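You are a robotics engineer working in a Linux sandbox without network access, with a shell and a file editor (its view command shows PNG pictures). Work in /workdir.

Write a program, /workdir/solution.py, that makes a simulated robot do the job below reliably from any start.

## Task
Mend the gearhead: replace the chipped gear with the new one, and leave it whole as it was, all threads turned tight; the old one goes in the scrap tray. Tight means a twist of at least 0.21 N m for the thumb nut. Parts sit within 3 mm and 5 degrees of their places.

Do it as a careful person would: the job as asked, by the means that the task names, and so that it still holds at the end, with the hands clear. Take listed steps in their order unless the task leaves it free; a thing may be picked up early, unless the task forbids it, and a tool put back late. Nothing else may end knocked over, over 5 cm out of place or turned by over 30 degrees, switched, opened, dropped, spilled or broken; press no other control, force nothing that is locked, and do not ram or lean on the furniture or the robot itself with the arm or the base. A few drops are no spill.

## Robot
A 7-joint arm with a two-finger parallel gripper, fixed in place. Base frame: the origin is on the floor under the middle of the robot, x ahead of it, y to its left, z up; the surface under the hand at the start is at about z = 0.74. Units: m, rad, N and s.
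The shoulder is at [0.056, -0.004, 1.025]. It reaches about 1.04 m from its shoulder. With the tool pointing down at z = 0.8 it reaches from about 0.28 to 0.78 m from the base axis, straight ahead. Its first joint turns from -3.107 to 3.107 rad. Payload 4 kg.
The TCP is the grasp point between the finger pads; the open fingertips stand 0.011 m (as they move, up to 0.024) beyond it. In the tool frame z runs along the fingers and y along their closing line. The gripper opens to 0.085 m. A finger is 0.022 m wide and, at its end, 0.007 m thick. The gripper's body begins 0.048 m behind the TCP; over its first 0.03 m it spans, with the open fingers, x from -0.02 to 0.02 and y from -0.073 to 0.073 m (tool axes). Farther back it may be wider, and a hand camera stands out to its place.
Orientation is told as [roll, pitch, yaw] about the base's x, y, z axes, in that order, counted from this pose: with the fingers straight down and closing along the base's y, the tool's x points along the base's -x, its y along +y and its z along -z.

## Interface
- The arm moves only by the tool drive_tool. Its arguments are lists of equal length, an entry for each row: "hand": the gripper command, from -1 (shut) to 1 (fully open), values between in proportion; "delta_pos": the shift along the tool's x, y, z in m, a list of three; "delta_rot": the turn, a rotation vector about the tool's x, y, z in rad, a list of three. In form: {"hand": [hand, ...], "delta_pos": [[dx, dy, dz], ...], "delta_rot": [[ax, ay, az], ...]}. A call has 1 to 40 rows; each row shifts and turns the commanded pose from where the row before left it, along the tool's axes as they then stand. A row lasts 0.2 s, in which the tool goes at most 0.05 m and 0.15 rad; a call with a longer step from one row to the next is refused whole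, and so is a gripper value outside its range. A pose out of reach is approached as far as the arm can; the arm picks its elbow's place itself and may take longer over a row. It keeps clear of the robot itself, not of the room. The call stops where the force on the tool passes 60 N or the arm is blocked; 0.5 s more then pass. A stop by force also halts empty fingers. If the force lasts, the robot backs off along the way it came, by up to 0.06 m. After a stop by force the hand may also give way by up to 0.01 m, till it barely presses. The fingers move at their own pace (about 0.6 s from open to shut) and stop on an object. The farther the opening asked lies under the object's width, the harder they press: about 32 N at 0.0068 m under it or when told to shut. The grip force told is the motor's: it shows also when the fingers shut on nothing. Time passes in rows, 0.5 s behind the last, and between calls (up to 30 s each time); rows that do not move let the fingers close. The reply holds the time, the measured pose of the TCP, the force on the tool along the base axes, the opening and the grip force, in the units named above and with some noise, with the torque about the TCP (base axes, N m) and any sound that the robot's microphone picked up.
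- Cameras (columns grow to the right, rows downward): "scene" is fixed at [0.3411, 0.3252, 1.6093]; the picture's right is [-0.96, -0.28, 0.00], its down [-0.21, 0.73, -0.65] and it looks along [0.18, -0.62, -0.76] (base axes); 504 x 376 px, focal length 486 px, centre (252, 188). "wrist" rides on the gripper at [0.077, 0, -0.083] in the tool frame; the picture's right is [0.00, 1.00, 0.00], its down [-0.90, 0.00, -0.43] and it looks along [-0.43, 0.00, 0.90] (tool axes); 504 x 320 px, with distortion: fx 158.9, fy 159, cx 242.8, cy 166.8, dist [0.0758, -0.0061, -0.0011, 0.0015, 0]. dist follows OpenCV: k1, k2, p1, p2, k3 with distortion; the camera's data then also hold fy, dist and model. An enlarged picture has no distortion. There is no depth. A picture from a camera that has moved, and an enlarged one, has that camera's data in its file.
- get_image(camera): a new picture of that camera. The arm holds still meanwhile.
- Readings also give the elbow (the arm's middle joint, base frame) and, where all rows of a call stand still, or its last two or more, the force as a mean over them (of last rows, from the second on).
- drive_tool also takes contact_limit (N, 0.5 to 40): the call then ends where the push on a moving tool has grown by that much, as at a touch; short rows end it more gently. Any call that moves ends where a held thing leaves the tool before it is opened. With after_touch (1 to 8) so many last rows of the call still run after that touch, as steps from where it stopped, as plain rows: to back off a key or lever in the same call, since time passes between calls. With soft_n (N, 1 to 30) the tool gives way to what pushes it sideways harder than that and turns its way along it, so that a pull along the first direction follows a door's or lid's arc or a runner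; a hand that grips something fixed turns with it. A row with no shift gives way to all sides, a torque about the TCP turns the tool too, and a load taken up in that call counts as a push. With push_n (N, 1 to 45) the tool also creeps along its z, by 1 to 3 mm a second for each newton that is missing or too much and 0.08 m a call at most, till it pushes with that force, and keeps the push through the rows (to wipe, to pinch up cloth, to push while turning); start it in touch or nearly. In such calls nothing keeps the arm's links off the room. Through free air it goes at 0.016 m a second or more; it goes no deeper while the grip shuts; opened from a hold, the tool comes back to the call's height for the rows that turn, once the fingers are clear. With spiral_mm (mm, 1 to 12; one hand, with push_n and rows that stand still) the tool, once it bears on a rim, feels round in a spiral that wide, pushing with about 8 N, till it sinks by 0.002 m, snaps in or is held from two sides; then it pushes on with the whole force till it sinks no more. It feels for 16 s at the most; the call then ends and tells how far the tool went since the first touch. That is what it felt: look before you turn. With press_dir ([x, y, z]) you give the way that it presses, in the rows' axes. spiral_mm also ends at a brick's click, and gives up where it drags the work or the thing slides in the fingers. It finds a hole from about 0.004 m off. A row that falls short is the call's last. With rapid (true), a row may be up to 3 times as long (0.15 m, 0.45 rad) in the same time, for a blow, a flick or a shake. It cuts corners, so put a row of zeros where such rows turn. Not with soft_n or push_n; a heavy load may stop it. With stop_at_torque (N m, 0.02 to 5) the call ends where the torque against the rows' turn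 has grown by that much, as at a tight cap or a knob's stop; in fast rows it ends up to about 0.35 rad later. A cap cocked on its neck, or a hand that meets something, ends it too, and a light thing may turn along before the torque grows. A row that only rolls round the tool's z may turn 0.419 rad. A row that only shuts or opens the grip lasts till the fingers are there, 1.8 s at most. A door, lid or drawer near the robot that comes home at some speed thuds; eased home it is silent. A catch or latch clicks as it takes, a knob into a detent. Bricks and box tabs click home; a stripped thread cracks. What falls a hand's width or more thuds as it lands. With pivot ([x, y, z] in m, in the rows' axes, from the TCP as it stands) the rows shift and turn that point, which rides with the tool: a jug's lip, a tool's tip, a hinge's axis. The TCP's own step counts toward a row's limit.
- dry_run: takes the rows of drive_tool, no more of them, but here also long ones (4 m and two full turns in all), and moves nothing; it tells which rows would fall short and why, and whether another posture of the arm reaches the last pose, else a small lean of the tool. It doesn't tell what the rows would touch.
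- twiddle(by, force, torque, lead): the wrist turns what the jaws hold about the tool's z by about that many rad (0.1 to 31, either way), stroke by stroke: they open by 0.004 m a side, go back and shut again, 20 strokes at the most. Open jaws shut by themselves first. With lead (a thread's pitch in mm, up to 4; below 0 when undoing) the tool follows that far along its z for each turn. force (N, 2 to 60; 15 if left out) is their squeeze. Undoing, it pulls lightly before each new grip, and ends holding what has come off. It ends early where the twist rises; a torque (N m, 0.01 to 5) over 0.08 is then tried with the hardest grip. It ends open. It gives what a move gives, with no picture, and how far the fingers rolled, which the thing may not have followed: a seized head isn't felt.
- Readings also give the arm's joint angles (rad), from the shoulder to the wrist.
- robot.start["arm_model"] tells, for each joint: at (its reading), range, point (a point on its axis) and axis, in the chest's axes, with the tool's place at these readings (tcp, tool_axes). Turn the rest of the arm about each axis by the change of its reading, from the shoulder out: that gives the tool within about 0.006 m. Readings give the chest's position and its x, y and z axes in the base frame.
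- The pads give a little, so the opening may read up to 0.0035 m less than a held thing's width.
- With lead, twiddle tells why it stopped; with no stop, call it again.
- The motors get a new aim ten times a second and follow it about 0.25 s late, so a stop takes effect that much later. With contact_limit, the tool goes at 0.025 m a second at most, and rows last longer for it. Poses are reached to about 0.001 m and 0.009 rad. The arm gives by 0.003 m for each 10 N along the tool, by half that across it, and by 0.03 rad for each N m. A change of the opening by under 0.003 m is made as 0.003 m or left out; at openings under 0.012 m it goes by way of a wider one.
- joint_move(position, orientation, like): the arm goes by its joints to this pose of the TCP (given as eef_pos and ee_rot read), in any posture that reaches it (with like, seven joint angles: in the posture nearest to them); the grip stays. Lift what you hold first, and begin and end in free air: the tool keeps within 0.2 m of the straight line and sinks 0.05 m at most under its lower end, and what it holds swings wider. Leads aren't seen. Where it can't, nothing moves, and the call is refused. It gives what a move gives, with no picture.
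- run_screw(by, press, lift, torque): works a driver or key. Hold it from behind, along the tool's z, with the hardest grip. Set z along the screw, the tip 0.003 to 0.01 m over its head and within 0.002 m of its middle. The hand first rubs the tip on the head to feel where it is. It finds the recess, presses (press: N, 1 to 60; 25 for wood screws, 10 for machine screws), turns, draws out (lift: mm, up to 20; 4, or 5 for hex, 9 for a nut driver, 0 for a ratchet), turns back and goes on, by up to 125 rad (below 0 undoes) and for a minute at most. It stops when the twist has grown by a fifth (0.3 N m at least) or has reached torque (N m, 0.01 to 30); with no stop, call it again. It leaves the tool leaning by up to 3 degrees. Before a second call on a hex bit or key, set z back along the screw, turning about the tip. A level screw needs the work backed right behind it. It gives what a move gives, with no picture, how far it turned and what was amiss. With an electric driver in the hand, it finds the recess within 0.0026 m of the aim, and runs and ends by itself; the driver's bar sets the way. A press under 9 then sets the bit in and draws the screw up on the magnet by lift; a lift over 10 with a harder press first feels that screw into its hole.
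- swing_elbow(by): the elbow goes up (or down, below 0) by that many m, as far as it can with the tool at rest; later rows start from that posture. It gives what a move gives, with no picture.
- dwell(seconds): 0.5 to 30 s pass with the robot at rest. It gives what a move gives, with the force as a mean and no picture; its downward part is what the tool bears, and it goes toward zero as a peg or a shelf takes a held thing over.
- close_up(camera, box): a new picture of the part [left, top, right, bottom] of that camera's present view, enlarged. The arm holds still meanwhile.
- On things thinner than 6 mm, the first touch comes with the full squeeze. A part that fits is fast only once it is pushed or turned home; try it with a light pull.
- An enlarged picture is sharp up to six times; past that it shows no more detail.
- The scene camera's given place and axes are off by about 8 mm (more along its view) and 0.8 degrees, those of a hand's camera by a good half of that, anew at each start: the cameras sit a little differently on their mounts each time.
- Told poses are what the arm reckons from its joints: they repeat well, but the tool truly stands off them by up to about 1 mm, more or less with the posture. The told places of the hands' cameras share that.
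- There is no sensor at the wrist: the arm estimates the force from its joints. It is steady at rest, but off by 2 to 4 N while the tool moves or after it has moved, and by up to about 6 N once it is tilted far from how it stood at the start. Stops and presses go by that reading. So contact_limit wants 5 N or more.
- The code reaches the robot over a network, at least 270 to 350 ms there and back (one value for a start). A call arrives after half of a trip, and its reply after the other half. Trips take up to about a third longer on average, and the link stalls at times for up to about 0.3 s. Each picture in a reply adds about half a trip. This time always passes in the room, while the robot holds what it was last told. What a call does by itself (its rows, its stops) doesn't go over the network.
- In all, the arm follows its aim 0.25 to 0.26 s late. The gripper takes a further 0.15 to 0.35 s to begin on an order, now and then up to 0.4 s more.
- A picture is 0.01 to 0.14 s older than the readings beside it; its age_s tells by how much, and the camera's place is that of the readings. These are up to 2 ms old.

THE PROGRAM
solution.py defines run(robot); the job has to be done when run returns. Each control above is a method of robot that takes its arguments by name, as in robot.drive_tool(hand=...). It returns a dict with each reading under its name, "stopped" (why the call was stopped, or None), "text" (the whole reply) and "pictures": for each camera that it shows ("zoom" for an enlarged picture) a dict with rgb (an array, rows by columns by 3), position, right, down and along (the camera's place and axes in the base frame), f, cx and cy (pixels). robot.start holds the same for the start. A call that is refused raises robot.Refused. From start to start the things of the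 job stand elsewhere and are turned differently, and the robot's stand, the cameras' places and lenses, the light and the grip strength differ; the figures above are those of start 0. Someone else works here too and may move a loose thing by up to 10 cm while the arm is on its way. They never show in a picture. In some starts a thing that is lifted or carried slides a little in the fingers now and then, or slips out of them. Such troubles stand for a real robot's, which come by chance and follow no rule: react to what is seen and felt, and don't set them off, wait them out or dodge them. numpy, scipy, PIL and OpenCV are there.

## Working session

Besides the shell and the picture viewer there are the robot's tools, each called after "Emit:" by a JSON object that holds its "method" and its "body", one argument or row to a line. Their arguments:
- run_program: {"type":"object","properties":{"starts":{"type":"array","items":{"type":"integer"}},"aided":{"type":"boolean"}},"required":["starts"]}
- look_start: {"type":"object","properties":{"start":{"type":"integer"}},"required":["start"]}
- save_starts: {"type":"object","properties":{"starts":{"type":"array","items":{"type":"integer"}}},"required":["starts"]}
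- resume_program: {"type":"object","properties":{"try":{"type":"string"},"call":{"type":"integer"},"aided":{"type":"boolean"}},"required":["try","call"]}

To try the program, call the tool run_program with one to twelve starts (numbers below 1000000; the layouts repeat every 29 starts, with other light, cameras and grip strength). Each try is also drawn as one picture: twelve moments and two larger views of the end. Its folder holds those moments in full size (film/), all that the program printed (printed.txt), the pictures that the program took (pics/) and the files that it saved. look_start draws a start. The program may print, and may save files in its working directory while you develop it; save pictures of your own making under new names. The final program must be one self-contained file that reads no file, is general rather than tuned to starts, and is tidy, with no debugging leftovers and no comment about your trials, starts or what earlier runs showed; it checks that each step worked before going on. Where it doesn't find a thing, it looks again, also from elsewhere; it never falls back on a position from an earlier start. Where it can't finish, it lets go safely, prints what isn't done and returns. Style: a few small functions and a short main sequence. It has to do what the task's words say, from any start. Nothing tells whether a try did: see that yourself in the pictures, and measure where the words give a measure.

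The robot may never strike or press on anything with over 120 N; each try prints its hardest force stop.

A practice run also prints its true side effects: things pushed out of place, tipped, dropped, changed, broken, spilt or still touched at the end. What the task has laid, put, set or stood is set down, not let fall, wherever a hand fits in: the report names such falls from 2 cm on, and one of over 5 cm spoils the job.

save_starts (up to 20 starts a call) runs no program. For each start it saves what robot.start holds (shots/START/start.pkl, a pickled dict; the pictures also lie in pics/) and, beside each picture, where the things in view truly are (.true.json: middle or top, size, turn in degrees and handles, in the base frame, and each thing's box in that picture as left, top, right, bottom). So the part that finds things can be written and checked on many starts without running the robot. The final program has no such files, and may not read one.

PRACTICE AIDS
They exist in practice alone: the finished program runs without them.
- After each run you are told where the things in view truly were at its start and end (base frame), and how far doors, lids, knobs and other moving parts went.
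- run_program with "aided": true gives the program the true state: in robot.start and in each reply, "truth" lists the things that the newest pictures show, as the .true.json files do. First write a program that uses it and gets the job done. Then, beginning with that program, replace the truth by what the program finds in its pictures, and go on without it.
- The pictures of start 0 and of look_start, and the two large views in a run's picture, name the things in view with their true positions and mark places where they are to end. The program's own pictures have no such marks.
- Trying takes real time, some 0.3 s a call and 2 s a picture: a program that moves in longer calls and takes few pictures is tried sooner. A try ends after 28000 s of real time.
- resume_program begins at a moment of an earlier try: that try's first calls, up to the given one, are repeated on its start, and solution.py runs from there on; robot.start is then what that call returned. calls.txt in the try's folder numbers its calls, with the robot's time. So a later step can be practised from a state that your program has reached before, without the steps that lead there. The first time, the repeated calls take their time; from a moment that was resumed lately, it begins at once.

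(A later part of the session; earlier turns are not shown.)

View /workdir/tmp/a.png

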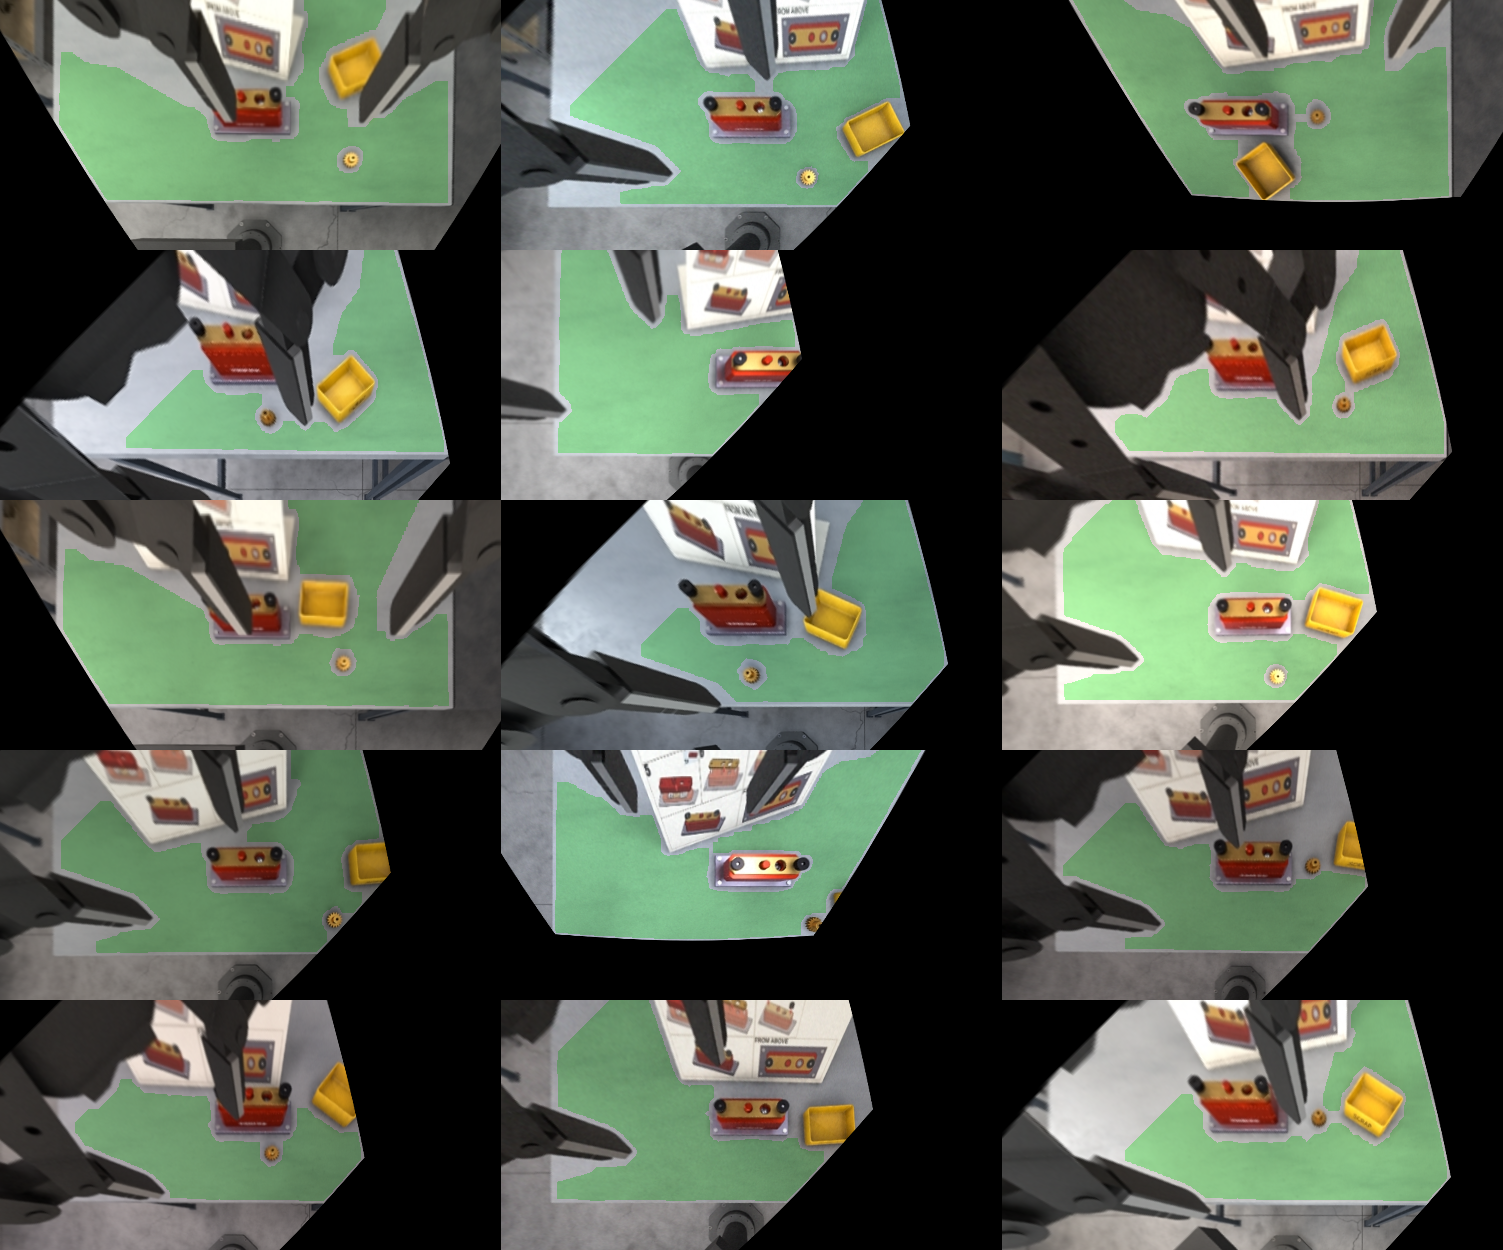

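```bash
cd /workdir; ls; wc -l src/*; cat src/a_vision.py
```

```text
aided.py
bare.py
big.py
cal2.py
cal3.py
cal4.py
col.py
geo0.py
geo1.py
glob1.py
lay.py
lib0.py
lib1.py
loc.py
mont.py
parts.py
pics
pm.py
rect0.py
rings.py
runs
s1.py
s2.py
s3.py
s4.py
shots
solution.py
src
start0
tmp
tr.py
vt.py
  446 src/a_vision.py
  133 src/b_arm.py
  223 src/c_bench.py
  317 src/d_job.py
 1119 total
"""Mend the gearhead: take it apart, swap the chipped gear for the new one, and build it up again.

Everything is found with the wrist camera, by fitting the edges of a model of each part to
enlarged pictures. Poses are 4 x 4 matrices in the base frame. A part's origin is the middle of
its foot; the gearhead's is on the table, with x along it towards the dressing wheel.
"""
from contextlib import suppress
from dataclasses import dataclass
from functools import lru_cache

import cv2
import numpy as np
from numpy.linalg import inv, norm
from scipy.ndimage import maximum_filter1d
from scipy.spatial import ConvexHull
from scipy.spatial.transform import Rotation

PI = np.pi


# ---------------------------------------------------------------- poses

def pose(position=(0, 0, 0), turn=(0, 0, 0)):
    result = np.eye(4)
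    result[:3, :3], result[:3, 3] = Rotation.from_rotvec(turn).as_matrix(), position
    return result


def shift(x=0.0, y=0.0, z=0.0):
    return pose((x, y, z))


def spin(angle):
    return pose(turn=(0, 0, angle))


def apply(frame, points):
    return points @ np.swapaxes(frame[..., :3, :3], -1, -2) + frame[..., None, :3, 3]


def turn_of(frame):
    return Rotation.from_matrix(frame[:3, :3]).as_rotvec()


def nudged(frame, change):
    """The frame shifted by change[:3] and turned about its origin by change[3:] (base axes)."""
    return pose(frame[:3, 3] + change[:3], change[3:]) @ pose(turn=turn_of(frame))


def wrap(angle, period=2 * PI):
    return (angle + period / 2) % period - period / 2


def heading(frame):
    return np.arctan2(frame[1, 0], frame[0, 0])


def tilt(frame):
    return np.arccos(np.clip(frame[2, 2], -1, 1))


def at_height(frame, z):
    """The frame moved up or down to this height."""
    return shift(z=z - frame[2, 3]) @ frame


def apart(a, b):
    return norm(a[:2, 3] - b[:2, 3])


# ---------------------------------------------------------------- shapes

def circle(radius, x=0.0):
    angles = np.linspace(0, 2 * PI, 24, endpoint=False)
    return np.c_[x + radius * np.cos(angles), radius * np.sin(angles)]


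def slab(length, width, corner):
    x, y = length / 2, width / 2
    half = np.array([(x, corner - y), (x, y - corner), (x - corner, y), (corner - x, y)])
    return np.vstack([half, -half])


def cog(teeth):
    """The outline of a gear of module 2.5 mm, with a tooth on its x axis."""
    pitch = teeth * 0.00125
    flank = np.array([(pitch - 0.0031, 0.0022), (pitch - 0.0005, 0.002), (pitch + 0.0023, 0.0008)])
    tooth = np.vstack([flank * (1, -1), flank[::-1]])
    return np.vstack([tooth @ spin(2 * PI * k / teeth)[:2, :2].T for k in range(teeth)])


def prism(outline, bottom, top):
    return np.array([(x, y, z) for z in (bottom, top) for x, y in outline])


def planes(corners):
    return np.unique(ConvexHull(corners).equations.round(6), axis=0)


def hidden(eye, points, solids):
    """Which points lie in or behind one of the convex solids, as seen from the eye."""
    result = np.zeros(len(points), bool)
    for solid in solids:
        start = solid[:, :3] @ eye + solid[:, 3] + 0.0002
        slope = (points - eye) @ solid[:, :3].T + 1e-12
        enter = np.where(slope < 0, -start / slope, 0).max(1)
        leave = np.where(slope > 0, -start / slope, 1).min(1)
        result |= enter < leave
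    return result


class Shape:
    """Upright prisms, each given as (outline, bottom, top, colour, holes).

    It looks the same when turned by its period; a period of 0 means that it is round.
    Rows of edges hold a point, the edge's direction and a side; rows of spots a point on a face,
    its colour and a side. Side 1 shows only from above, -1 only from below, 0 from both.
    """

    def __init__(self, period, *prisms):
        self.period, self.prisms = period, prisms
        self.blocks, self.solids, edges, spots = [], [], [], []
        for outline, bottom, top, colour, holes in prisms:
            toothed = len(outline) > 24
            core = circle(norm(outline, axis=1).min()) if toothed else outline
            self.blocks.append(prism(outline, bottom, top))
            self.solids.append(planes(prism(core, bottom, top)))
            inner = self.inside(core, holes)
            for z, side in ((bottom, -1), (top, 1)):
                edges += self.along(outline, z, side * toothed)
                edges += [row for hole in holes for row in self.along(hole, z, side)]
                spots += [(*point, z, colour, side) for point in inner]
        self.edges, self.spots = np.array(edges), np.array(spots)
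        self.points = np.vstack([self.edges[:, :3], self.spots[:, :3], np.zeros(3)])
        self.radius = norm(self.edges[:, :2], axis=1).max()
        self.height = self.edges[:, 2].max()

    def turns(self, step, span=np.inf):
        """Turns about z that move the rim step by step, by up to span either way."""
        count = int(np.ceil(min(self.period / 2 * self.radius, span) / step - 0.5))
        return [spin(k * step / self.radius) for k in range(-count, count + 1)]

    @staticmethod
    def along(outline, z, side):
        rows = []
        for a, b in zip(outline, np.roll(outline, -1, 0)):
            count = int(np.ceil(norm(b - a) / 0.005))
            way = (b - a) / norm(b - a)
            rows += [(*(a + (b - a) * (k + 0.5) / count), z, *way, 0, side) for k in range(count)]
        return rows

    @staticmethod
    def inside(outline, holes):
        def depth(rim, point):
            return cv2.pointPolygonTest((rim * 1000).astype("f4"), tuple(point * 1000), True)

        tries = np.random.default_rng(0).uniform(outline.min(0), outline.max(0), (200, 2))
        return [p for p in tries
                if depth(outline, p) > 1.8 and all(depth(hole, p) < -1.8 for hole in holes)][:24]

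    def placed(self, x, z):
        """The prisms of this shape, moved to become part of a larger one."""
        return [(outline + (x, 0), bottom + z, top + z, colour, [hole + (x, 0) for hole in holes])
                for outline, bottom, top, colour, holes in self.prisms]


PALE, DARK, RED, GOLD, BROWN = range(5)
STUD_X, SHAFT_X, WHEEL_X = 0.076, -0.007, 0.0355
GEAR_Z, COVER_Z, SPACER_Z, PLATE_Z, NUT_Z = 0.022, 0.034, 0.044, 0.062, 0.071
SHAFT_TOP, STUD_TOP, TRAY_FLOOR = 0.058, 0.083, 0.004
BORE = [circle(0.0043)]
STUD_HOLES = [circle(0.0047, STUD_X), circle(0.0047, -STUD_X)]

NUT = Shape(0, (circle(0.0148), 0.005, 0.016, DARK, BORE))
SPACER = Shape(0, (circle(0.009), 0, 0.012, PALE, BORE))
NEW_GEAR, OLD_GEAR = [
    Shape(PI / 8, (cog(16), 0, 0.010, colour, BORE), (circle(0.011), 0.010, 0.022, colour, BORE))
    for colour in (GOLD, BROWN)]
PLATE = Shape(2 * PI, (slab(0.176, 0.042, 0.010), 0, 0.009, GOLD,
                       STUD_HOLES + [circle(0.011, SHAFT_X), circle(0.0138, WHEEL_X)]))
COVER = Shape(2 * PI, (slab(0.176, 0.062, 0.008), 0, 0.028, RED, STUD_HOLES + [circle(0.011, WHEEL_X)]),
              (circle(0.010, SHAFT_X), 0.028, 0.047, RED, []))
TRAY = Shape(PI, (slab(0.130, 0.100, 0.004), 0, 0.035, GOLD, []))
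HOUSING = Shape(PI, (slab(0.225, 0.090, 0.001), 0, 0.010, PALE, []),
                (slab(0.176, 0.062, 0.008), 0.010, COVER_Z, RED, []))
PINS = Shape(2 * PI, *[(circle(radius, x), GEAR_Z, top, PALE, []) for radius, x, top in (
    (0.004, STUD_X, STUD_TOP), (0.004, -STUD_X, STUD_TOP),
    (0.004, SHAFT_X, SHAFT_TOP), (0.011, WHEEL_X, SHAFT_TOP))])
GEARHEAD = Shape(2 * PI, *HOUSING.prisms, *COVER.placed(0, COVER_Z), *PLATE.placed(0, PLATE_Z),
                 *NUT.placed(STUD_X, NUT_Z), *NUT.placed(-STUD_X, NUT_Z))


def fingertip(opening):
    """How far the fingertips stand beyond the TCP; they swing on links 57 mm long."""
    return np.sqrt(0.05715 ** 2 - (opening / 2 - 0.0054) ** 2) - 0.0327


@lru_cache(None)
def hand_blocks(millimetres):
    """The corners of convex blocks that hold the fingers and the palm (tool frame)."""
    y, z = millimetres / 2000, fingertip(millimetres / 1000)
    profiles = [(0.0115, [(y, z), (y + 0.008, z), (y, z - 0.04), (y + 0.016, z - 0.04)]),
                (0.015, [(y + 0.008, z - 0.02), (y + 0.012, z - 0.02), (y + 0.003, z - 0.05),
                         (y + 0.034, z - 0.05)]),
                (0.02, [(y + 0.002, z - 0.04), (y + 0.03, z - 0.045), (0.073, -0.07), (0.008, -0.08)]),
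                (0.02, [(0, -0.048), (0.04, -0.048), (0, -0.08), (0.04, -0.08)])]
    return np.array([[(front * x, side * y, z) for y, z in profile for front in (1, -1)]
                     for x, profile in profiles for side in (1, -1)])


@lru_cache(None)
def hand_points(millimetres):
    """Points all over the hand, its camera and the wrist (tool frame)."""
    camera = prism(slab(0.05, 0.095, 0.005) + (0.075, 0), -0.11, -0.072)
    wrist = prism(slab(0.09, 0.09, 0.025), -0.3, -0.085)
    return np.vstack([(block * share + block[:, None] * (1 - share)).reshape(-1, 3)
                      for block in (*hand_blocks(millimetres), camera, wrist) for share in (0.25, 0.5)])


# ---------------------------------------------------------------- seeing

def camera_pose(picture):
    axes = np.c_[picture["right"], picture["down"], picture["along"]]
    return pose(picture["position"], Rotation.from_matrix(axes).as_rotvec())


class View:
    """An undistorted wrist picture, with the poses of the camera and of the tool that bore it."""

    def __init__(self, picture, told_mount, mount, opening):
        self.tool = camera_pose(picture) @ inv(told_mount)
        self.camera = self.tool @ mount
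        self.f, self.centre = picture["f"], np.array([picture["cx"], picture["cy"]]) - 0.5
        self.rgb = cv2.GaussianBlur(picture["rgb"].astype("f4"), (0, 0), 0.8)
        self.size = np.array(self.rgb.shape[1::-1])
        self.hand, self.open = [], np.ones(self.rgb.shape[:2], "f4")
        for block in apply(self.tool, hand_blocks(round(opening * 1000))):
            self.hand.append(planes(block))
            cv2.fillConvexPoly(self.open, cv2.convexHull(self.pixels(block).astype("i4")), 0)
        self.open[[0, -1]] = self.open[:, [0, -1]] = 0
        tone = np.sqrt(self.rgb + 8) * 20
        dx, dy = cv2.Sobel(tone, -1, 1, 0) / 8, cv2.Sobel(tone, -1, 0, 1) / 8
        self.slopes = np.dstack([(dx * dx).mean(2), (dx * dy).mean(2), (dy * dy).mean(2)])
        self.faint = max(1.0, 2.5 * np.median(np.sqrt(self.slopes[..., 0] + self.slopes[..., 2])))

    def pixels(self, points, camera=None):
        local = apply(inv(self.camera if camera is None else camera), points)
        return local[..., :2] / np.maximum(local[..., 2:], 0.01) * self.f + self.centre

    def grain(self, points):
        """Metres per pixel at these points."""
        return np.maximum((points - self.camera[:3, 3]) @ self.camera[:3, 2], 0.01) / self.f

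    def shows(self, points):
        pixels = self.pixels(points)
        framed = ((pixels > 2) & (pixels < self.size - 3)).all(1)
        return framed & ~hidden(self.camera[:3, 3], points, self.hand)

    def facing(self, shape, place, rows):
        """Those rows of a shape's edges or spots that the shape itself does not hide."""
        eye = (inv(place) @ self.camera)[:3, 3]
        turned_to_us = rows[:, -1] * (eye[2] - rows[:, 2]) >= 0
        return rows[turned_to_us & ~hidden(eye, rows[:, :3], shape.solids)]

    def colours(self):
        """For each pixel, how well it suits each of the five colours (0 to 1)."""
        r, g, b = np.moveaxis(self.rgb, 2, 0) + 10
        bright = np.maximum(r, b) / np.percentile(np.maximum(r, b), 80)
        yellow, glare = (g - b) / r, ramp(g, 250, 262)
        red, plain = ramp((r - g) / r, 0.35, 0.5), ramp((r - b) / r, 0.4, 0.25)
        warm = ramp(yellow, 0.04, 0.15) * (1 - red)
        gold = warm * np.maximum(ramp(yellow, 0.22, 0.28), ramp(bright, 0.6, 0.8))
        brown = warm * ramp(yellow, 0.36, 0.28) * ramp(bright, 0.95, 0.75)
        return np.dstack([plain * ramp(bright, 0.25, 0.45), plain * ramp(bright, 0.8, 0.6), red,
                          np.maximum(gold, 0.8 * glare), brown])


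def ramp(values, none, full):
    return np.clip((values - none) / (full - none), 0, 1)


def contrast(slopes, normals):
    """The strength of edges with these normals, less that of edges square to them."""
    x, y = normals[..., 0], normals[..., 1]
    across = np.maximum(slopes[..., 0] * x * x + 2 * slopes[..., 1] * x * y + slopes[..., 2] * y * y, 0)
    along = np.maximum(slopes[..., 0] + slopes[..., 2] - across, 0)
    return np.sqrt(across) - np.sqrt(along)


def sample(image, pixels):
    return cv2.remap(image, pixels.astype("f4"), None, cv2.INTER_LINEAR)


def thinned(rows, count):
    return rows[np.linspace(0, len(rows) - 1, min(count, len(rows))).astype(int)]


class Matcher:
    """Rates rough places of a shape by its edges and colours, each allowed to be a step off."""

    def __init__(self, view, step, about):
        self.view, self.step = view, step
        spread = np.ones((2 * int(round(0.5 * step / view.grain(about))) + 1,) * 2, np.uint8)
        normals = [np.array([-np.sin(a), np.cos(a)]) for a in np.arange(12) * PI / 12]
        strong = [contrast(view.slopes, normal) / view.faint for normal in normals]
        self.edges = np.dstack([cv2.dilate(ramp(s, 0.5, 3.5), spread) for s in strong])
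        self.colours = view.colours()

    def read(self, maps, pixels, layer):
        """The mean of the maps at each row of pixels, leaving out those behind the hand."""
        x, y = np.moveaxis(np.clip(pixels.round().astype(int), 0, self.view.size - 1), -1, 0)
        seen = self.view.open[y, x]
        return (maps[y, x, layer] * seen).sum(1) / np.maximum(seen.sum(1), 0.4 * seen.shape[1])

    def rate(self, shape, place, offsets):
        """A score from 0 to 1 for the shape at this place, moved by each of the offsets."""
        view, offsets = self.view, offsets[:, None]
        edges, spots = (view.facing(shape, place, rows) for rows in (shape.edges, shape.spots))
        edges, spots = thinned(edges, 120), thinned(spots, 40)
        scores = np.zeros(len(offsets))
        if len(spots) and len(edges):
            pixels = view.pixels(apply(place, spots[:, :3]) + offsets)
            scores = self.read(self.colours, pixels, spots[:, 3].astype(int))
            likely = scores > 0.4
            points = apply(place, edges[:, :3]) + offsets[likely]
            pixels = view.pixels(points)
            way = view.pixels(points + 0.001 * edges[:, 3:6] @ place[:3, :3].T) - pixels
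            layer = (np.arctan2(way[..., 1], way[..., 0]) * 12 / PI).round().astype(int) % 12
            scores[~likely] = 0
            scores[likely] *= self.read(self.edges, pixels, layer)
        return scores


def grid(span, step, depth=0.0):
    across = np.arange(-round(span / step), round(span / step) + 1) * step
    levels = np.linspace(-depth, depth, 2 * round(depth / step / 2) + 1) if depth else [0]
    return np.stack(np.meshgrid(across, across, levels), -1).reshape(-1, 3)


def search(view, shape, places, offsets, step, count=1):
    """The best distinct matches, as (score, pose), among the places moved by the offsets."""
    matcher = Matcher(view, step, places[0][:3, 3])
    scores = np.array([matcher.rate(shape, place, offsets) for place in places])
    found = []
    while len(found) < count and scores.max() > 0:
        k, n = np.unravel_index(scores.argmax(), scores.shape)
        found.append((scores[k, n], shift(*offsets[n]) @ places[k]))
        scores[:, norm(offsets - offsets[n], axis=1) < 0.6 * shape.radius] = 0
    return found


class Trace:
    """The picture's edges that lie within reach of a shape's edges, and how far off they are."""

    def __init__(self, view, shape, place, reach):
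        edges = view.facing(shape, place, shape.edges)
        self.whole = len(edges)
        edges = edges[view.shows(apply(place, edges[:, :3]))]
        if len(edges) < 12:
            edges = shape.edges[:1]
        points = apply(place, edges[:, :3])
        self.view, self.points, self.grain = view, edges[:, :3], view.grain(points)
        pixels = view.pixels(points)
        way = view.pixels(points + 0.0001 * edges[:, 3:6] @ place[:3, :3].T) - pixels
        self.normals = way[:, ::-1] * (1, -1) / (norm(way, axis=1)[:, None] + 1e-9)
        steps = np.linspace(-1, 1, 41)
        offsets = np.maximum(reach / self.grain, 2.0)[:, None] * steps
        probes = pixels[:, None] + self.normals[:, None] * offsets[..., None]
        profile = contrast(sample(view.slopes, probes), self.normals[:, None]) / view.faint
        peaks = (profile > 1) & (profile >= np.roll(profile, 1, 1)) & (profile >= np.roll(profile, -1, 1))
        peaks[:, [0, -1]] = False
        best = (peaks * np.abs(profile) ** 0.3 * np.exp(-steps ** 2)).argmax(1)
        self.found, self.targets = peaks.any(1), probes[np.arange(len(best)), best]

    def misfit(self, place, camera=None):
        pixels = self.view.pixels(apply(place, self.points), camera)
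        return ((pixels - self.targets) * self.normals).sum(1) * self.grain * self.found

    def agrees(self, place):
        return self.found & (np.abs(self.misfit(place)) < np.maximum(0.0005, self.grain))


def solve(misfit, give, noise):
    """The small change that best removes the misfit; give tells how freely each number moves."""
    change, stiffness = np.zeros(len(give)), 1 / np.square(give)
    for _ in range(3):
        errors = misfit(change)
        slopes = np.stack([misfit(change + 1e-5 * e) - errors for e in np.eye(len(give))]) / 1e-5
        weighted = slopes / (noise ** 2 + errors ** 2)
        change -= np.linalg.solve(weighted @ slopes.T + np.diag(stiffness),
                                  weighted @ errors + stiffness * change)
    return change


FREE = (0.003, 0.003, 0.002, 0.03, 0.03, 0.05)
LEVEL = (0.003, 0.003, 1e-7, 1e-7, 1e-7, 0.05)


def refine(view, shape, place, give, reaches=(0.003, 0.002, 0.0012, 0.0008)):
    """Snap a shape onto the picture's edges. Gives the share of them that agree, and the pose."""
    for reach in reaches:
        trace = Trace(view, shape, place, reach)
        place = nudged(place, solve(lambda c: trace.misfit(nudged(place, c)), give, reach / 4))
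    return trace.agrees(place).sum() / max(len(trace.points), 0.4 * trace.whole, 12), place


def fit(view, shape, guesses, span, depth, give=FREE):
    """The best fit of a shape within span and depth of the guesses, as (agreement, pose)."""
    step = 0.0015 if shape.radius < 0.03 else 0.0025
    places = [guess @ turn for guess in guesses for turn in shape.turns(step, span)]
    matches = search(view, shape, places, grid(span, step, depth), step, 2)
    fits = [refine(view, shape, place, give) for _, place in matches]
    return max(fits, key=lambda result: result[0], default=(0, guesses[0]))


def calibrate(views, frame, mount):
    """The gearhead's pose and the camera's true place on the hand, from views all round."""
    def traces(places, reach):
        return [Trace(view, GEARHEAD, place, reach) for view, place in zip(views, places)]

    def misfit(change):
        moved, camera = nudged(frame, change[:6]), mount @ pose(change[6:9], change[9:])
        return np.concatenate([trace.misfit(moved, trace.view.tool @ camera) for trace in found])

    found = traces([fit(view, GEARHEAD, [frame], 0.02, 0.012)[1] for view in views], 0.001)
    for noise in (0.01, 0.001, 0.0003, 0.0002, 0.0002):
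        change = solve(misfit, LEVEL + (0.005,) * 6, noise)
        frame, mount = nudged(frame, change[:6]), mount @ pose(change[6:9], change[9:])
        for view in views:
            view.camera = view.tool @ mount
        if noise < 0.0005:
            found = traces([frame] * len(views), 0.0012)
    return np.concatenate([trace.agrees(frame) for trace in found]).mean(), frame, mount


def bare_table(view, ground):
    """Which points of a grid on the table show the one large stretch of plain table."""
    pixels = view.pixels(ground)
    edges = np.sqrt(view.slopes[..., 0] + view.slopes[..., 2]) > 1.5 * view.faint
    plain = sample(cv2.erode(view.open * ~edges, np.ones((3, 3))), pixels) > 0.99
    x, y = np.indices(plain.shape) - len(plain) // 2
    core = cv2.erode(plain.astype(np.uint8), np.ones((11, 11)))
    labels = cv2.connectedComponents(core)[1]
    near = labels[(core > 0) & (np.hypot(x, y) < len(plain) / 7)]
    table = labels == np.bincount(near, minlength=1).argmax()
    return (cv2.dilate((table * core).astype(np.uint8), np.ones((11, 11))) > 0)
```

```bash
cd /workdir; cat src/b_arm.py src/c_bench.py
```

```text
# ---------------------------------------------------------------- moving

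class Trouble(Exception):
    """A step did not go as it should."""


class Slipped(Trouble):
    """The held part has left the fingers."""


DOWN = pose(turn=(0, PI, 0))
WIDEST, WRIST, REACH = 0.085, 0.31, 0.725


def hanging(position, yaw):
    """The tool's pose when it points straight down."""
    return pose(position, (0, 0, yaw)) @ DOWN


def lean_and_yaw(tool):
    axis = np.cross((0, 0, -1), tool[:3, 2])
    lean = axis / max(norm(axis), 1e-9) * tilt(tool @ DOWN)
    return lean, heading(pose(turn=-lean) @ tool @ DOWN)


class Arm:
    """The robot, driven by poses. Its aim is the pose that it was last told to take."""

    def __init__(self, robot):
        self.robot, self.reading, self.opening = robot, robot.start, WIDEST
        self.lens, self.aim = robot.start["pictures"]["wrist"], self.tool
        self.told_mount = self.mount = inv(self.tool) @ camera_pose(self.lens)
        self.shoulder = np.add(robot.start["chest position"], robot.start["arm_model"]["point"][1])

    @property
    def tool(self):
        turn = Rotation.from_euler("xyz", self.reading["ee_rot"]).as_rotvec()
        return pose(self.reading["eef_pos"], turn) @ DOWN

    def wrist(self, tool):
        return tool[:3, 3] - WRIST * tool[:3, 2] - self.shoulder

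    def reaches(self, tool):
        return norm(self.wrist(tool)) < REACH and norm(self.wrist(tool)[:2]) > 0.22

    def last_joint(self, tool):
        """About what the last joint would read at this pose."""
        def roll(at):
            return lean_and_yaw(at)[1] - np.arctan2(*self.wrist(at)[1::-1])

        return wrap(self.reading["joint angles"][6] + roll(tool) - roll(self.tool))

    def leaned(self, tool, pivot, spare=0.0):
        """The pose leaned outward about the pivot till it is in reach, with height to spare."""
        axis = np.cross(pivot - self.shoulder, (0, 0, 1))
        for angle in np.arange(0, 0.9, 0.03):
            result = pose(pivot, axis / norm(axis) * angle) @ shift(*-pivot) @ tool
            if norm(self.wrist(shift(z=spare) @ result)) < REACH:
                break
        return result

    def line(self, start, end, step):
        """Poses from start to end, turning the way that keeps the last joint in its range."""
        (lean, yaw), (end_lean, end_yaw) = lean_and_yaw(start), lean_and_yaw(end)
        roll, way = self.last_joint(end) - self.last_joint(start), end[:3, 3] - start[:3, 3]
        turn = roll + wrap(end_yaw - yaw - roll)
        count = int(max(norm(way) / step, np.hypot(turn, norm(end_lean - lean)) / 0.13)) + 1
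        return [pose(start[:3, 3] + way * t, lean + (end_lean - lean) * t) @ spin(yaw + turn * t) @ DOWN
                for t in np.arange(1, count + 1) / count]

    def drive(self, poses, **options):
        """Go through the poses, a row for each. Tells whether a limit in the options was met."""
        for first in range(0, len(poses), 40):
            batch = poses[first:first + 40]
            steps = [inv(a) @ b for a, b in zip([self.aim] + batch, batch)]
            self.reading = self.robot.drive_tool(
                hand=[self.opening / WIDEST * 2 - 1] * len(steps),
                delta_pos=[step[:3, 3].tolist() for step in steps],
                delta_rot=[turn_of(step).round(7).tolist() for step in steps], **options)
            why, self.aim = self.reading["stopped"], batch[-1]
            astray = norm(self.tool[:3, 3] - self.aim[:3, 3]) > 0.012
            if why or astray or "push_n" in options:
                self.aim = self.tool
            if why and "left the tool" in why:
                raise Slipped("it slipped out of the fingers")
            if why and options:
                return True
            if why or astray and "push_n" not in options:
                raise Trouble(why or "the arm fell short of its aim")
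        return False

    def follow(self, poses, step=0.045, **options):
        """Go straight from pose to pose. The aim is then drawn a little toward the reading."""
        rows = [row for a, b in zip([self.aim] + poses, poses) for row in self.line(a, b, step)]
        touched = self.drive(rows, **options)
        error = inv(self.aim) @ self.tool
        self.aim = self.aim @ pose(error[:3, 3] / 4, turn_of(error) / 4)
        return touched

    def lift(self, height, step=0.045, **options):
        return self.follow([shift(z=height) @ self.aim], step, **options)

    def roll(self, angle, **options):
        """Turn about the tool's z; a positive angle tightens a thread."""
        count = int(abs(angle) / 0.3) + 1
        return self.drive([self.aim @ spin(angle * (k + 1) / count) for k in range(count)], **options)

    def grip(self, opening):
        self.opening = opening
        self.drive([self.aim])
        return self.reading["opening"]

    def look(self, points=None):
        """An enlarged picture that frames the points, or else all that the camera sees."""
        lens = self.lens
        size = np.array(lens["rgb"].shape[1::-1])
        middle, half = size / 2, size / 2
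        if points is not None:
            local = apply(inv(self.tool @ self.mount), points)
            slopes = np.clip(local[:, :2] / np.maximum(local[:, 2:], 0.02), -2, 2)
            bulge = 1 + lens["dist"][0] * np.square(slopes).sum(1, keepdims=True)
            pixels = np.clip(slopes * bulge * lens["f"] + (lens["cx"], lens["cy"]), 0, size)
            half = size / 2 * max(*np.ptp(pixels, axis=0) / size, 1 / 6)
            middle = np.clip((pixels.min(0) + pixels.max(0)) / 2, half, size - half)
        box = np.r_[middle - half, middle + half].round().astype(int).tolist()
        picture = self.robot.close_up(camera="wrist", box=box)["pictures"]["zoom"]
        return View(picture, self.told_mount, self.mount, self.reading["opening"])

    def look_at(self, shape, place, span):
        corners = prism(slab(2 * span, 2 * span, 0), 0, 0)
        return self.look((apply(place, shape.points[::5])[:, None] + corners).reshape(-1, 3))


# ---------------------------------------------------------------- knowing the bench

TABLE_Z, HIGH = 0.74, 0.32
LEAFLET_Y, LEAFLET_SLOPE, LEAFLET_TOP = 0.07, 1.4, 0.27
CELL = 0.003
AXIS = np.arange(-250, 251) * CELL
GROUND = np.stack([*np.meshgrid(AXIS, AXIS), np.zeros((len(AXIS),) * 2)], -1)


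@dataclass(eq=False)
class Thing:
    name: str
    shape: Shape
    sure: float                 # the share of its edges that must agree with a picture
    width: float = 0.0          # where the pads take it
    tips: float = 0.0           # the height of the fingertips over its foot
    place: np.ndarray = None    # where it was last
    seat: np.ndarray = None     # its place in the gearhead

    @property
    def opening(self):
        return min(self.width + 0.02, WIDEST)

    def seated(self, above=0.003):
        """Whether it is on its pins, and no higher than that over its seat."""
        offset = inv(self.seat) @ self.place
        square = self.shape.radius < 0.05 or abs(heading(offset)) < 0.05
        return square and tilt(offset) < 0.15 and norm(offset[:2, 3]) < 0.003 and offset[2, 3] < above


def gearhead_guesses(arm):
    """Rough poses of the gearhead, as seen from here and then from all round."""
    height = TABLE_Z + HIGH
    yield_from = [at_height(arm.aim, max(height, arm.aim[2, 3]))]
    yield_from += [spin(a) @ hanging((0.5, 0, height), PI / 2) for a in (-0.8, 0, 0.8, -1.6, 1.6)]
    for viewpoint in yield_from:
        arm.follow([viewpoint])
        view = arm.look()
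        middle = shift(*viewpoint[:2, 3], TABLE_Z)
        places = [middle @ turn for turn in GEARHEAD.turns(0.01)]
        yield from (place for _, place in search(view, GEARHEAD, places, grid(0.5, 0.01), 0.01, 2))


def viewpoint(arm, place, yaw):
    """A pose high over a place on the table, or as near to that as is easy to reach."""
    way = place[:2, 3] - arm.shoulder[:2]
    spot = arm.shoulder[:2] + way * np.clip(norm(way), 0.33, 0.6) / norm(way)
    return hanging((*spot, TABLE_Z + HIGH), yaw)


def find_gearhead(arm):
    for guess in gearhead_guesses(arm):
        arm.follow([viewpoint(arm, guess, np.arctan2(guess[1, 3], guess[0, 3]) + PI / 2)])
        view = arm.look_at(GEARHEAD, guess, 0.035)
        agreement, frame = fit(view, GEARHEAD, [guess, guess @ spin(PI)], 0.03, 0.012)
        if agreement > 0.6:
            return pose((*frame[:2, 3], TABLE_Z), (0, 0, heading(frame)))
    raise Trouble("the gearhead was not found")


def measure_gearhead(arm, frame):
    """Look at the gearhead from all round and touch it, which also calibrates the camera."""
    views = []
    for x, z, yaw in ((-0.09, 0.17, 0), (0.07, 0.16, 0), (0, 0.15, -0.8), (0, 0.15, PI / 2), (0, 0.15, PI)):
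        tool = frame @ hanging((x, -0.01, z), PI + yaw)
        arm.follow([arm.leaned(tool, tool[:3, 3])])
        views.append(arm.look_at(GEARHEAD, frame, 0.005))
    agreement, frame, mount = calibrate(views, frame, arm.mount)
    if agreement < 0.5:
        raise Trouble("the gearhead could not be measured")
    touch = frame @ hanging((-0.04, 0, NUT_Z + fingertip(0)), PI)
    arm.opening = 0
    arm.follow([shift(z=0.05) @ touch, shift(z=0.012) @ touch])
    touched = arm.lift(-0.024, 0.0015, contact_limit=7)
    error = arm.tool[2, 3] - touch[2, 3] if touched else 0
    arm.mount = shift(z=-error) @ mount
    arm.lift(0.05)
    return shift(z=error) @ frame


class Bench:
    """Where things are, in and around the gearhead, and how to get about among them."""

    def __init__(self, arm, things):
        self.arm, self.things = arm, things
        self.frame = measure_gearhead(arm, find_gearhead(arm))
        self.table, self.yaw = self.frame[2, 3], heading(self.frame) + PI
        self.held = self.in_hand = self.bare = None

    def local(self, place):
        return (inv(self.frame) @ place)[:3, 3]

    def on_gearhead(self, place):
        return (np.abs(self.local(place)[:2]) < (0.11, 0.045)).all()

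    def cells(self, points):
        local = apply(inv(self.frame), points)[..., :2]
        return np.clip(((local - AXIS[0]) / CELL).round().astype("i4"), 0, len(AXIS) - 1)

    def relief(self, margin, without=None):
        """A map of how high things stand, each grown by the margin. The leaflet is at the back."""
        heights = self.table + np.clip((GROUND[..., 1] - LEAFLET_Y) * LEAFLET_SLOPE, 0, LEAFLET_TOP)
        known = [(thing.shape, thing.place) for thing in self.things
                 if thing.place is not None and thing not in (without, self.held)]
        known += [(HOUSING, self.frame), (PINS, self.frame)]
        blocks = [apply(place, block) for shape, place in known for block in shape.blocks]
        for block in sorted(blocks, key=lambda corners: corners[:, 2].max()):
            cv2.fillConvexPoly(heights, cv2.convexHull(self.cells(block)), block[:, 2].max())
        return cv2.dilate(heights, np.ones((2 * round(margin / CELL) + 1,) * 2, np.uint8))

    def overlap(self, relief, points):
        """How far the points would have to rise to be clear."""
        x, y = self.cells(points).T
        return (relief[y, x] - points[:, 2]).max()

    def easiest(self, tools, opening, without=None):
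        """Of these poses of the tool, the one that is clear, in reach and nearest the usual one."""
        relief, points = self.relief(0.003, without), hand_points(round(opening * 1000))

        def cost(tool):
            lean, yaw = lean_and_yaw(tool)
            awkward = not self.arm.reaches(tool) or abs(self.arm.last_joint(tool)) > 2.7
            return (500 * max(self.overlap(relief, apply(tool, points)), 0) + 30 * awkward
                    + 3 * norm(lean) + 0.3 * abs(wrap(yaw - self.yaw)))

        return min(tools, key=cost)

    def travel(self, *targets):
        """Go through the targets, keeping the hand and its load as far above them as it takes."""
        arm, held = self.arm, self.held
        points = hand_points(round(arm.reading["opening"] * 1000))
        step, margin, least = (0.02, 0.012, 0.026) if held else (0.045, 0.022, 0.058)
        load = apply(self.in_hand, held.shape.points) if held else hand_points(round(arm.opening * 1000))
        points = np.vstack([points, load])
        relief = np.maximum(self.relief(0.012) + margin, self.table + least)
        way = [arm.aim] + [at for a, b in zip((arm.aim,) + targets, targets) for at in arm.line(a, b, 0.019)]
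        clear = np.array([at[2, 3] + self.overlap(relief, apply(at, points)) for at in way])
        heights = np.maximum(maximum_filter1d(clear, 3), [at[2, 3] for at in way])
        heights = np.minimum(np.maximum.accumulate(heights), np.maximum.accumulate(heights[::-1])[::-1])
        rise = heights[0] - arm.aim[2, 3]
        if rise > 0.003 and arm.lift(rise, 0.01, **({"contact_limit": 20} if held else {})):
            raise Trouble("it caught on something as it was lifted")
        way = [at_height(at, z) for at, z in zip(way, heights)]
        arm.follow(way[1:] if held else way[2:-1:2] + way[-1:], step)

    def survey(self):
        """Map the plain table round the gearhead."""
        self.travel(viewpoint(self.arm, self.frame @ shift(-0.1, -0.06), self.yaw + PI / 2))
        self.bare = bare_table(self.arm.look(), apply(self.frame, GROUND))

    def free_spots(self, part):
        """Places on the plain table with room for a part and the fingers, the nearest first."""
        length = part.shape.radius + 0.022 if part.shape.radius > 0.05 else 0.04
        room = np.ones((int((part.opening + 0.04) / CELL), int(2 * length / CELL)), np.uint8)
        empty = self.bare & (self.relief(0) < self.table + 0.001)
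        spots = GROUND[::5, ::5][cv2.erode(empty.astype(np.uint8), room)[::5, ::5] > 0]
        reach = norm((apply(self.frame, spots) - self.arm.shoulder)[:, :2], axis=1)
        spots = spots[(reach > 0.32) & (reach < 0.66)]
        distance = norm(spots[:, :2] - (self.local(part.seat)[0], -0.1), axis=1)
        return [self.frame @ shift(*spot) for spot in spots[distance.argsort()]]

    def observe(self, thing, guesses, span=0.012):
        """A thing's pose near the guesses, in an enlarged picture from here, or None."""
        view = self.arm.look_at(thing.shape, guesses[0], span)
        agreement, place = fit(view, thing.shape, guesses, span, 0.007)
        levels = [self.table] if not self.on_gearhead(place) else []
        levels += [thing.seat[2, 3]] if thing.seat is not None else []
        for level in levels:
            if tilt(place) < 0.08 and abs(place[2, 3] - level) < 0.003:
                flat = pose((*place[:2, 3], level), (0, 0, heading(place)))
                place = refine(view, thing.shape, flat, LEVEL)[1]
        sunk = place[2, 3] < self.table + (0.016 if self.on_gearhead(place) else -0.008)
        twin = any(other is not thing and other.shape is thing.shape and other.place is not None
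                   and apart(other.place, place) < 0.01 for other in self.things)
        return place if agreement > thing.sure and not sunk and not twin else None

    def inspect(self, thing, guess):
        """Go close to where a thing should be, and note its place if it is there."""
        thing.place, self.arm.opening = guess, WIDEST
        yaw = lean_and_yaw(self.grip_on(thing))[1] if thing.width else self.yaw
        top = apply(guess, thing.shape.points)[:, 2].max()
        tool = hanging((*guess[:2, 3], top + 0.055 + 0.3 * thing.shape.radius), yaw)
        self.travel(self.arm.leaned(tool, guess[:3, 3], 0.03))
        thing.place = self.observe(thing, [guess])
        return thing.place is not None

    def locate(self, thing):
        """Find a thing: where it was, or else on the table, beginning nearby."""
        last = self.frame @ shift(0.2, -0.1) if thing.place is None else thing.place
        if thing.place is not None and self.inspect(thing, last):
            return
        areas = [self.frame @ shift(x, y) for x in np.arange(-2, 3) * 0.2 for y in (-0.1, 0.1)]
        areas = [at_height(shift(*last[:3, 3]), self.table)] + sorted(areas, key=lambda a: apart(a, last))
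        for yaw in (self.yaw, self.yaw + PI / 2):
            for area in areas:
                self.travel(viewpoint(self.arm, area, yaw))
                for guess in self.guesses(thing, area):
                    place = self.observe(thing, [guess, guess @ spin(PI)])
                    if place is not None and self.inspect(thing, place):
                        return
        raise Trouble(f"the {thing.name} was not found")

    def guesses(self, thing, area):
        view = self.arm.look(apply(area, prism(slab(0.3, 0.3, 0), 0, 0)))
        step = 0.003 if thing.shape.radius < 0.03 else 0.006
        places = [area @ turn for turn in thing.shape.turns(step)]
        return [place for score, place in search(view, thing.shape, places, grid(0.13, step), step, 3)
                if score > 0.25]

    def grip_on(self, part):
        """The best pose of the tool for taking a part where it lies."""
        long, tools = part.shape.radius > 0.05, []
        for yaw in np.arange(0, 2 * PI, PI if long else PI / 12):
            tips = part.place @ shift(z=part.tips)
            tool = self.arm.leaned(tips @ hanging((0, 0, fingertip(part.width)), yaw), tips[:3, 3], 0.05)
            askew = inv(part.place) @ tool @ DOWN
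            if abs(askew[2, 1]) < 0.05:
                tools.append(shift(z=0.011 * np.sin(tilt(askew))) @ tool)
        if not tools:
            raise Trouble("it lies out of reach")
        return self.easiest(tools, part.opening, part)
```

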